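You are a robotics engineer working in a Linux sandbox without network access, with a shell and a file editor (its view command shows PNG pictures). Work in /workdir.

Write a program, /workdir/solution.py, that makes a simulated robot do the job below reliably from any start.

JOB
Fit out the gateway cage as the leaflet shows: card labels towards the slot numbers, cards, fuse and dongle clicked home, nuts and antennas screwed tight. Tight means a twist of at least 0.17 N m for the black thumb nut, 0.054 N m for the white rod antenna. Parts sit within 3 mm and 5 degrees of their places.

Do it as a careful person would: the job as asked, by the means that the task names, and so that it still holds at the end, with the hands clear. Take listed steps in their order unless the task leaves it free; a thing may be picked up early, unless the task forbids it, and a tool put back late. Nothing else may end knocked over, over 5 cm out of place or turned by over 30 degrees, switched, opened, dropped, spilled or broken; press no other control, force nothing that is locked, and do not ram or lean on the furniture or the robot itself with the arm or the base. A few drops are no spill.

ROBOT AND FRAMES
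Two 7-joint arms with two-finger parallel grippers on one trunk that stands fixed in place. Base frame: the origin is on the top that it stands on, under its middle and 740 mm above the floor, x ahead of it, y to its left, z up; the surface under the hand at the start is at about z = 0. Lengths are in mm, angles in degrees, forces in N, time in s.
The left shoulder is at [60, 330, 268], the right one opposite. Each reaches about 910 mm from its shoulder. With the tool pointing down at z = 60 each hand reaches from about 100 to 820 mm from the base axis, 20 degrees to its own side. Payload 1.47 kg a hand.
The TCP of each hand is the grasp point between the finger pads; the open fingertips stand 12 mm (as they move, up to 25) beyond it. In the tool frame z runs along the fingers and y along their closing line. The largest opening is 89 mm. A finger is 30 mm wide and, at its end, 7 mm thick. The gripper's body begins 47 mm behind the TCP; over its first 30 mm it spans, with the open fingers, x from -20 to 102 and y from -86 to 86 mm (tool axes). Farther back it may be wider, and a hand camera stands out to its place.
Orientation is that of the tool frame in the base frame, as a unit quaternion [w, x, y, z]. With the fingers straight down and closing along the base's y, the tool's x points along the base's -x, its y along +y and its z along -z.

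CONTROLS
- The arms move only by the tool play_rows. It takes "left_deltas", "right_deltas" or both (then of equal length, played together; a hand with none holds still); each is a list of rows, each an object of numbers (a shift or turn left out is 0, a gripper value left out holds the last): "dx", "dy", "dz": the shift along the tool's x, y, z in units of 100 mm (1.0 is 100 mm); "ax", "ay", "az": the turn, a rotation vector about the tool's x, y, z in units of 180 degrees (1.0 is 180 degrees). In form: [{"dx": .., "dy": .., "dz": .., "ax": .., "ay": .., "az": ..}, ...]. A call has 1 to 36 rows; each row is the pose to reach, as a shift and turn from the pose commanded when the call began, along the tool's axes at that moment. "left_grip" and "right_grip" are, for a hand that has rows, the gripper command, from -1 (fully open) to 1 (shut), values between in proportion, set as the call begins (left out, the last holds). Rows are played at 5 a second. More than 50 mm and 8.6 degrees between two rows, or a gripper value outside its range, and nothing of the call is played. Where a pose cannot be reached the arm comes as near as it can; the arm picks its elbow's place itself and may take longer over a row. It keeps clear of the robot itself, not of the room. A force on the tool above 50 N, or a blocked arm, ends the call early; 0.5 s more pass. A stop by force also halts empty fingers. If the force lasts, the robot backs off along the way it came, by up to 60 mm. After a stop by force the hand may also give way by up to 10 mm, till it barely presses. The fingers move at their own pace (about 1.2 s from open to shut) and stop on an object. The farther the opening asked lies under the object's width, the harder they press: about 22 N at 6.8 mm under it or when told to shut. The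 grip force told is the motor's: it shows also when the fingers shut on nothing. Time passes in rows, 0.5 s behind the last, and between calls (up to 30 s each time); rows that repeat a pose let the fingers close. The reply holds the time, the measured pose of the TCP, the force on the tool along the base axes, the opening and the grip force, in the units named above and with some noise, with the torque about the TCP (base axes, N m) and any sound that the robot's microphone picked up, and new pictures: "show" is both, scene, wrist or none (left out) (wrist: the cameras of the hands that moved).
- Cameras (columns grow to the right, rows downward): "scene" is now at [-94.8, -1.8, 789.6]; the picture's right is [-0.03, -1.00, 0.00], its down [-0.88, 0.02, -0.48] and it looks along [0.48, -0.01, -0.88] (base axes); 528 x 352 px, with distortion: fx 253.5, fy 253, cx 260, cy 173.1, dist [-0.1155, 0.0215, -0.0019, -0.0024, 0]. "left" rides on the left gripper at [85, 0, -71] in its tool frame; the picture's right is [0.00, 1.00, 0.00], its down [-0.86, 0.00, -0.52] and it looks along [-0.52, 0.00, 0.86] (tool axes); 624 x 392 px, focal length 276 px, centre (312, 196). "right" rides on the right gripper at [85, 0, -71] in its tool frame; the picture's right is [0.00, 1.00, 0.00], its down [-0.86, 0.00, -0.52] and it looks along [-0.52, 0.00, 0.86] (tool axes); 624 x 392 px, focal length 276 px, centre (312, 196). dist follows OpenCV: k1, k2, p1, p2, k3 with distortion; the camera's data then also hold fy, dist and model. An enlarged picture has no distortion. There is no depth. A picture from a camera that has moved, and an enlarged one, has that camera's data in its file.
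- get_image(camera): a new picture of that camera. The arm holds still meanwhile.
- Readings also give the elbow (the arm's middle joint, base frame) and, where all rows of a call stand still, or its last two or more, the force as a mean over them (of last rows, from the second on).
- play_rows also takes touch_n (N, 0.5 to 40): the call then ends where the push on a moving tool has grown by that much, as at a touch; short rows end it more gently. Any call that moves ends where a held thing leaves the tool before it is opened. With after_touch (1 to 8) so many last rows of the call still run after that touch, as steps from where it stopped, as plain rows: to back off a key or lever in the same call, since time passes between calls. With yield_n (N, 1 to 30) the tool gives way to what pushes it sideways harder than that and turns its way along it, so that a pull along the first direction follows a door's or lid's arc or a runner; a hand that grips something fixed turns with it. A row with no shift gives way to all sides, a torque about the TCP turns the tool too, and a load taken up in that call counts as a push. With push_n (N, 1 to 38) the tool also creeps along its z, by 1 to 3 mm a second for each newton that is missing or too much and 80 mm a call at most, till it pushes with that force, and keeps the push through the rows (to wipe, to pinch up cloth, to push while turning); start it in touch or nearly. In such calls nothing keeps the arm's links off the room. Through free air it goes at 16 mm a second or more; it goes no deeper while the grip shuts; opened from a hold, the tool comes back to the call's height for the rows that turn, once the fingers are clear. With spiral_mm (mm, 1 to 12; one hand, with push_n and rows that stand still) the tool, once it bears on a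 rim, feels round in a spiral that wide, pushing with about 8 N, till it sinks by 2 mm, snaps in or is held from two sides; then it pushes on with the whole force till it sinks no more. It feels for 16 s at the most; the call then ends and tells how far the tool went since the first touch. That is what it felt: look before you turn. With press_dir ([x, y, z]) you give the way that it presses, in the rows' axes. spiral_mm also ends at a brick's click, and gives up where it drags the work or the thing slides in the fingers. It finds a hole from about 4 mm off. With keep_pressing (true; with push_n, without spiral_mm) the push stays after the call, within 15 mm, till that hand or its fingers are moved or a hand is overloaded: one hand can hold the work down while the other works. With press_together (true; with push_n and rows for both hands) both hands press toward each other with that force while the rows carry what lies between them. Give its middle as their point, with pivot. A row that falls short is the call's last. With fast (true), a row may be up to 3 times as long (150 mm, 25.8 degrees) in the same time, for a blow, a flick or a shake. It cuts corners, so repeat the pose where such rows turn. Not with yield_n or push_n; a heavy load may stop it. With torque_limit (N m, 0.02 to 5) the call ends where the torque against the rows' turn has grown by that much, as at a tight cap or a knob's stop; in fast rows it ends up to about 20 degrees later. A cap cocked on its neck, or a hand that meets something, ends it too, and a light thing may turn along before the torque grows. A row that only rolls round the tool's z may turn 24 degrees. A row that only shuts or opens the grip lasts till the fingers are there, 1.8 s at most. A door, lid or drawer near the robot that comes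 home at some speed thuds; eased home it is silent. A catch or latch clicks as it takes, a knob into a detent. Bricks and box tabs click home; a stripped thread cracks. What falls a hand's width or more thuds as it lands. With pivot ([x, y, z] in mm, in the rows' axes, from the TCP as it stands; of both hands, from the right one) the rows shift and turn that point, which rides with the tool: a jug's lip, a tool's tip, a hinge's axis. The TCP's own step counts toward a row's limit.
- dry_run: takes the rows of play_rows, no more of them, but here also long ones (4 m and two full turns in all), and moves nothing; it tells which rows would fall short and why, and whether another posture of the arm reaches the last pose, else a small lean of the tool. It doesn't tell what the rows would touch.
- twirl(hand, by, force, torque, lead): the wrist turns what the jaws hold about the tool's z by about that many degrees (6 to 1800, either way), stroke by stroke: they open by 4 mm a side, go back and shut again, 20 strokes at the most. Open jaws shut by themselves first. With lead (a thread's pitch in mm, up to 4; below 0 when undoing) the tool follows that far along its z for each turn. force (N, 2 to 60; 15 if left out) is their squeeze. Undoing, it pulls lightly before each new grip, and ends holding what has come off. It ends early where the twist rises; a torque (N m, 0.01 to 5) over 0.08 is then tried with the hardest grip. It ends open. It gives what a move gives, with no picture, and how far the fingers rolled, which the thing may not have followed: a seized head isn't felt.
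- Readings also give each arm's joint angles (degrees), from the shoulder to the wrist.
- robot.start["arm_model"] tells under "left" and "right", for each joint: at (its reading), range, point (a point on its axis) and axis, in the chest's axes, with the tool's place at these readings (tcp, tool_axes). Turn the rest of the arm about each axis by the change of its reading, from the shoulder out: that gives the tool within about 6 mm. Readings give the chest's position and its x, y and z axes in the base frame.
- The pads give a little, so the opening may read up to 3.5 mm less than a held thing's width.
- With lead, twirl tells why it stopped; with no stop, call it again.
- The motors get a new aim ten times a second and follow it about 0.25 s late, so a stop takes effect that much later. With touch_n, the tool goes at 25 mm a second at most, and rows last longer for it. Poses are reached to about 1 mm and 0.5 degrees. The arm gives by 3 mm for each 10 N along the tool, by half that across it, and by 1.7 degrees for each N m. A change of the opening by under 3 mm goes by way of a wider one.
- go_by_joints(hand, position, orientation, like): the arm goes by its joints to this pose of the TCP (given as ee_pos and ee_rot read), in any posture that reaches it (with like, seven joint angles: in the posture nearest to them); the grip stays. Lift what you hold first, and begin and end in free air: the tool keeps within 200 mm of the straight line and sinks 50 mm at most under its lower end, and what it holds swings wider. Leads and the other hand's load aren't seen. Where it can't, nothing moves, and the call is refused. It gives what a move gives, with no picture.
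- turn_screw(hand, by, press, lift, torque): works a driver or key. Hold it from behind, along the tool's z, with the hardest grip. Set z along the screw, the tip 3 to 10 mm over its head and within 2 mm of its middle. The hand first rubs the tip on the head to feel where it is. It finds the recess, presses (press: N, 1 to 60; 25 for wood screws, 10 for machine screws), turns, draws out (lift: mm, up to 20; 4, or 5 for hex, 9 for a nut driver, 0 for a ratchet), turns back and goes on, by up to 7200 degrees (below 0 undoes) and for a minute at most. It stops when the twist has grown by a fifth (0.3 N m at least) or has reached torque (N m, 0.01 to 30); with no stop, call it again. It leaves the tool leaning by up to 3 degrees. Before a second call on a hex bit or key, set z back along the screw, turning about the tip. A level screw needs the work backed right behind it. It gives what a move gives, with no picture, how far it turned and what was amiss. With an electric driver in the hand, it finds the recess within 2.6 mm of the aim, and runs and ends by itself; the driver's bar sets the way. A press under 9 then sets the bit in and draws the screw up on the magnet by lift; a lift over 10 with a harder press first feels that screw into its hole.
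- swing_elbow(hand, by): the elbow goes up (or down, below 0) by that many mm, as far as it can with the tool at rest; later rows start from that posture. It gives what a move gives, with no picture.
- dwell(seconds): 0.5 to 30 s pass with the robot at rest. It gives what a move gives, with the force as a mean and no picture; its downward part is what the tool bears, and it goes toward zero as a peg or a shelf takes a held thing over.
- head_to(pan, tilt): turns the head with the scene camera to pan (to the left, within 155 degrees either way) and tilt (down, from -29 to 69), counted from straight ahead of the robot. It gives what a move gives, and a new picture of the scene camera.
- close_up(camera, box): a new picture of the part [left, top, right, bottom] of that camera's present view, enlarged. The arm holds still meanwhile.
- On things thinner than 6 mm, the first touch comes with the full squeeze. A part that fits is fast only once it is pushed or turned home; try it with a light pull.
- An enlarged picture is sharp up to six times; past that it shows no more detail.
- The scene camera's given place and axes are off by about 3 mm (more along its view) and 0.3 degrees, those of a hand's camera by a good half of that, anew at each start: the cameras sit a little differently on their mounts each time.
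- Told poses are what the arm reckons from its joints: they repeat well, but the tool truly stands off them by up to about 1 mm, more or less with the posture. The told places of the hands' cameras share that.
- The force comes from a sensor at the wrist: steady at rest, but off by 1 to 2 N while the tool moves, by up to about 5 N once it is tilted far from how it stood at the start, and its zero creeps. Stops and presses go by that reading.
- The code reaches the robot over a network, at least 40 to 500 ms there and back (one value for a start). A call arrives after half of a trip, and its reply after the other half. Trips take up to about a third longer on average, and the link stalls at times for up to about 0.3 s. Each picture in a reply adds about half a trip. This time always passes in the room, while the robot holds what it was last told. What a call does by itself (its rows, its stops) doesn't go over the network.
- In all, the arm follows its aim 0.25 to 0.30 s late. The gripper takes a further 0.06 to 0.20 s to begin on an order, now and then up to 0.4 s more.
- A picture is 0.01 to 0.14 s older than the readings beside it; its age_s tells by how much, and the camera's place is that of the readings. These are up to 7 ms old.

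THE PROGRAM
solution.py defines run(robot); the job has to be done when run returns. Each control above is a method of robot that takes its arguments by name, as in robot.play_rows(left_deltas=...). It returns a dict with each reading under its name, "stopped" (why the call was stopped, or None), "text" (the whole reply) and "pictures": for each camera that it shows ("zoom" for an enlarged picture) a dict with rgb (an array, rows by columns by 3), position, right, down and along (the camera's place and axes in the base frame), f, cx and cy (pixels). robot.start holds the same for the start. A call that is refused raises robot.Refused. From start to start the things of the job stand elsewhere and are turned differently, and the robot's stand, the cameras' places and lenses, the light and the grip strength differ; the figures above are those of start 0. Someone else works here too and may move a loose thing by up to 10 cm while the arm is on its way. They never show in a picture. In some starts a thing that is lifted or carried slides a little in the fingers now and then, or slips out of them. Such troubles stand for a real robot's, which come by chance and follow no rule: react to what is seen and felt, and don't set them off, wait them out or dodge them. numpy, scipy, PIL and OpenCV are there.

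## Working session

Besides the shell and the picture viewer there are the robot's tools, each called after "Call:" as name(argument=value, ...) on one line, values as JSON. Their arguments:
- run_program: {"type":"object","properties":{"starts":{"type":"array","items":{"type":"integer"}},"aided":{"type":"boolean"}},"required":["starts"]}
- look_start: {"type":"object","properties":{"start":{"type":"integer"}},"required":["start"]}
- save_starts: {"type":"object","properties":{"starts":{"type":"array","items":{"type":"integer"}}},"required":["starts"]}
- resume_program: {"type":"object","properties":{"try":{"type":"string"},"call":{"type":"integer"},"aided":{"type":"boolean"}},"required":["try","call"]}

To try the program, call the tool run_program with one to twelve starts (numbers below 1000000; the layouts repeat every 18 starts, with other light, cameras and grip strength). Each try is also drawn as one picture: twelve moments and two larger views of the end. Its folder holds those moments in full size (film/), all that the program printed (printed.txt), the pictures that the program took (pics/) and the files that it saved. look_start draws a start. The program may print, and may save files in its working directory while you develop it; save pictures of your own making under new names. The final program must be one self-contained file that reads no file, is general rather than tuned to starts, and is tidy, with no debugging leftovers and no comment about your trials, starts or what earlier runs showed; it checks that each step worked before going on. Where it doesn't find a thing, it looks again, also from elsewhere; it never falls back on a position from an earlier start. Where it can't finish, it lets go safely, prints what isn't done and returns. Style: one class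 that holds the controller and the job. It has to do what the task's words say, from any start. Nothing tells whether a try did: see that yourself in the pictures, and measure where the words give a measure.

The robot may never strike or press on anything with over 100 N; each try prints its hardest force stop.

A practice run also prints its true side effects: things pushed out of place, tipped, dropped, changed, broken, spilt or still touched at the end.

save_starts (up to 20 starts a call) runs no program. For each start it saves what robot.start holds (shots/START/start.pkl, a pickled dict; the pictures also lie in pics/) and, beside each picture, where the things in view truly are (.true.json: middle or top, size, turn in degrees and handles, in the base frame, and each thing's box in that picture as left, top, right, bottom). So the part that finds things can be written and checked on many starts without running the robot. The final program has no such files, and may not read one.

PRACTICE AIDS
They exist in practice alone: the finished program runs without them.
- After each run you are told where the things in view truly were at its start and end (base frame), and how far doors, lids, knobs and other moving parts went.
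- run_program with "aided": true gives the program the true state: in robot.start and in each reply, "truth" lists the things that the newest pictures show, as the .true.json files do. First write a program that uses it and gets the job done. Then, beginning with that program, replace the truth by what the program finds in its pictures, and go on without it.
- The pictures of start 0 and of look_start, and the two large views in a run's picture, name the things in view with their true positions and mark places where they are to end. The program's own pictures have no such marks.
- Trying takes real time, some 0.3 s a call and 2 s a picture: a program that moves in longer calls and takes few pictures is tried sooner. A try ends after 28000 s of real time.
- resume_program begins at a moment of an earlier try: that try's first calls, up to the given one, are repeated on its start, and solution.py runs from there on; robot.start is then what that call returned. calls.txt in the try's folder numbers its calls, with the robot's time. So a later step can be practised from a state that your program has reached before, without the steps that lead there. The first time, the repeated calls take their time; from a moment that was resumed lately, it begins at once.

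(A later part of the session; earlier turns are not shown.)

View /workdir/v/a.png

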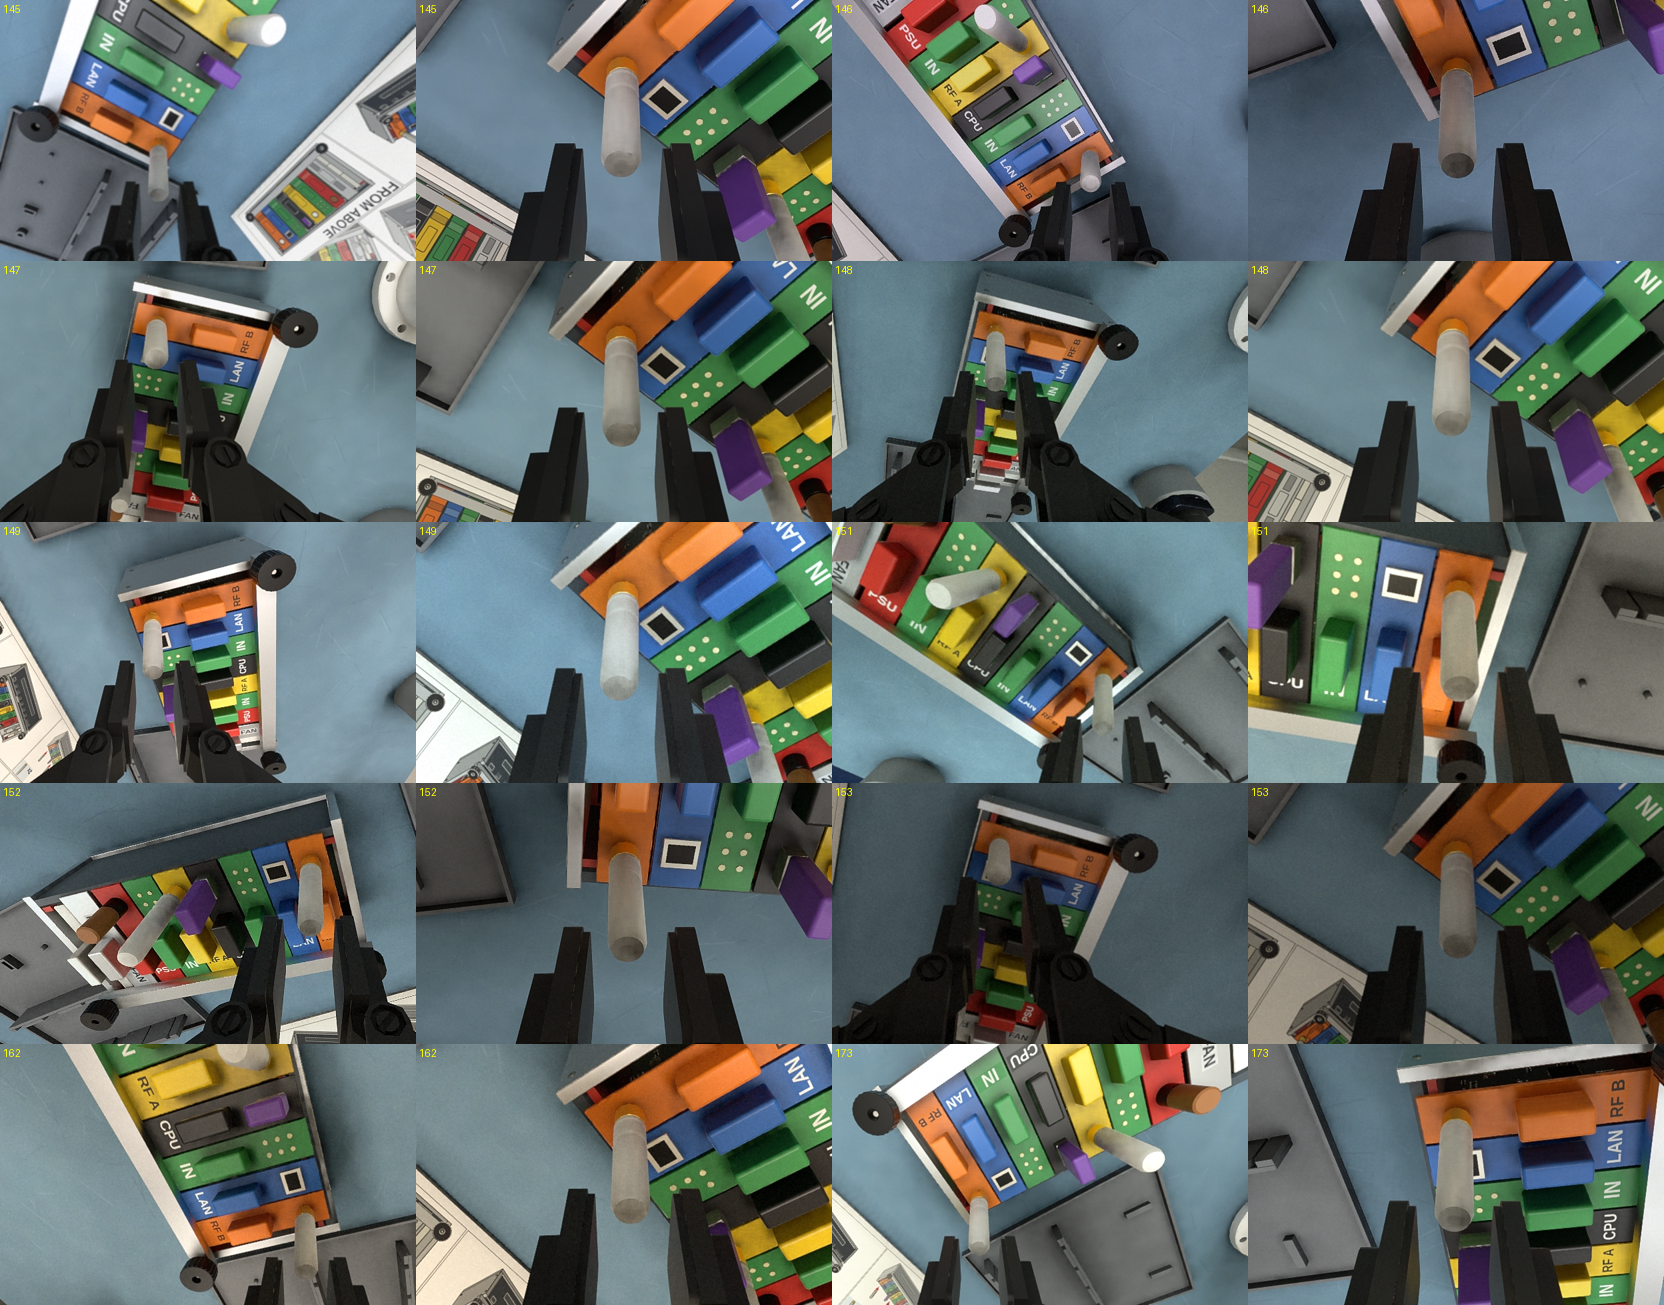

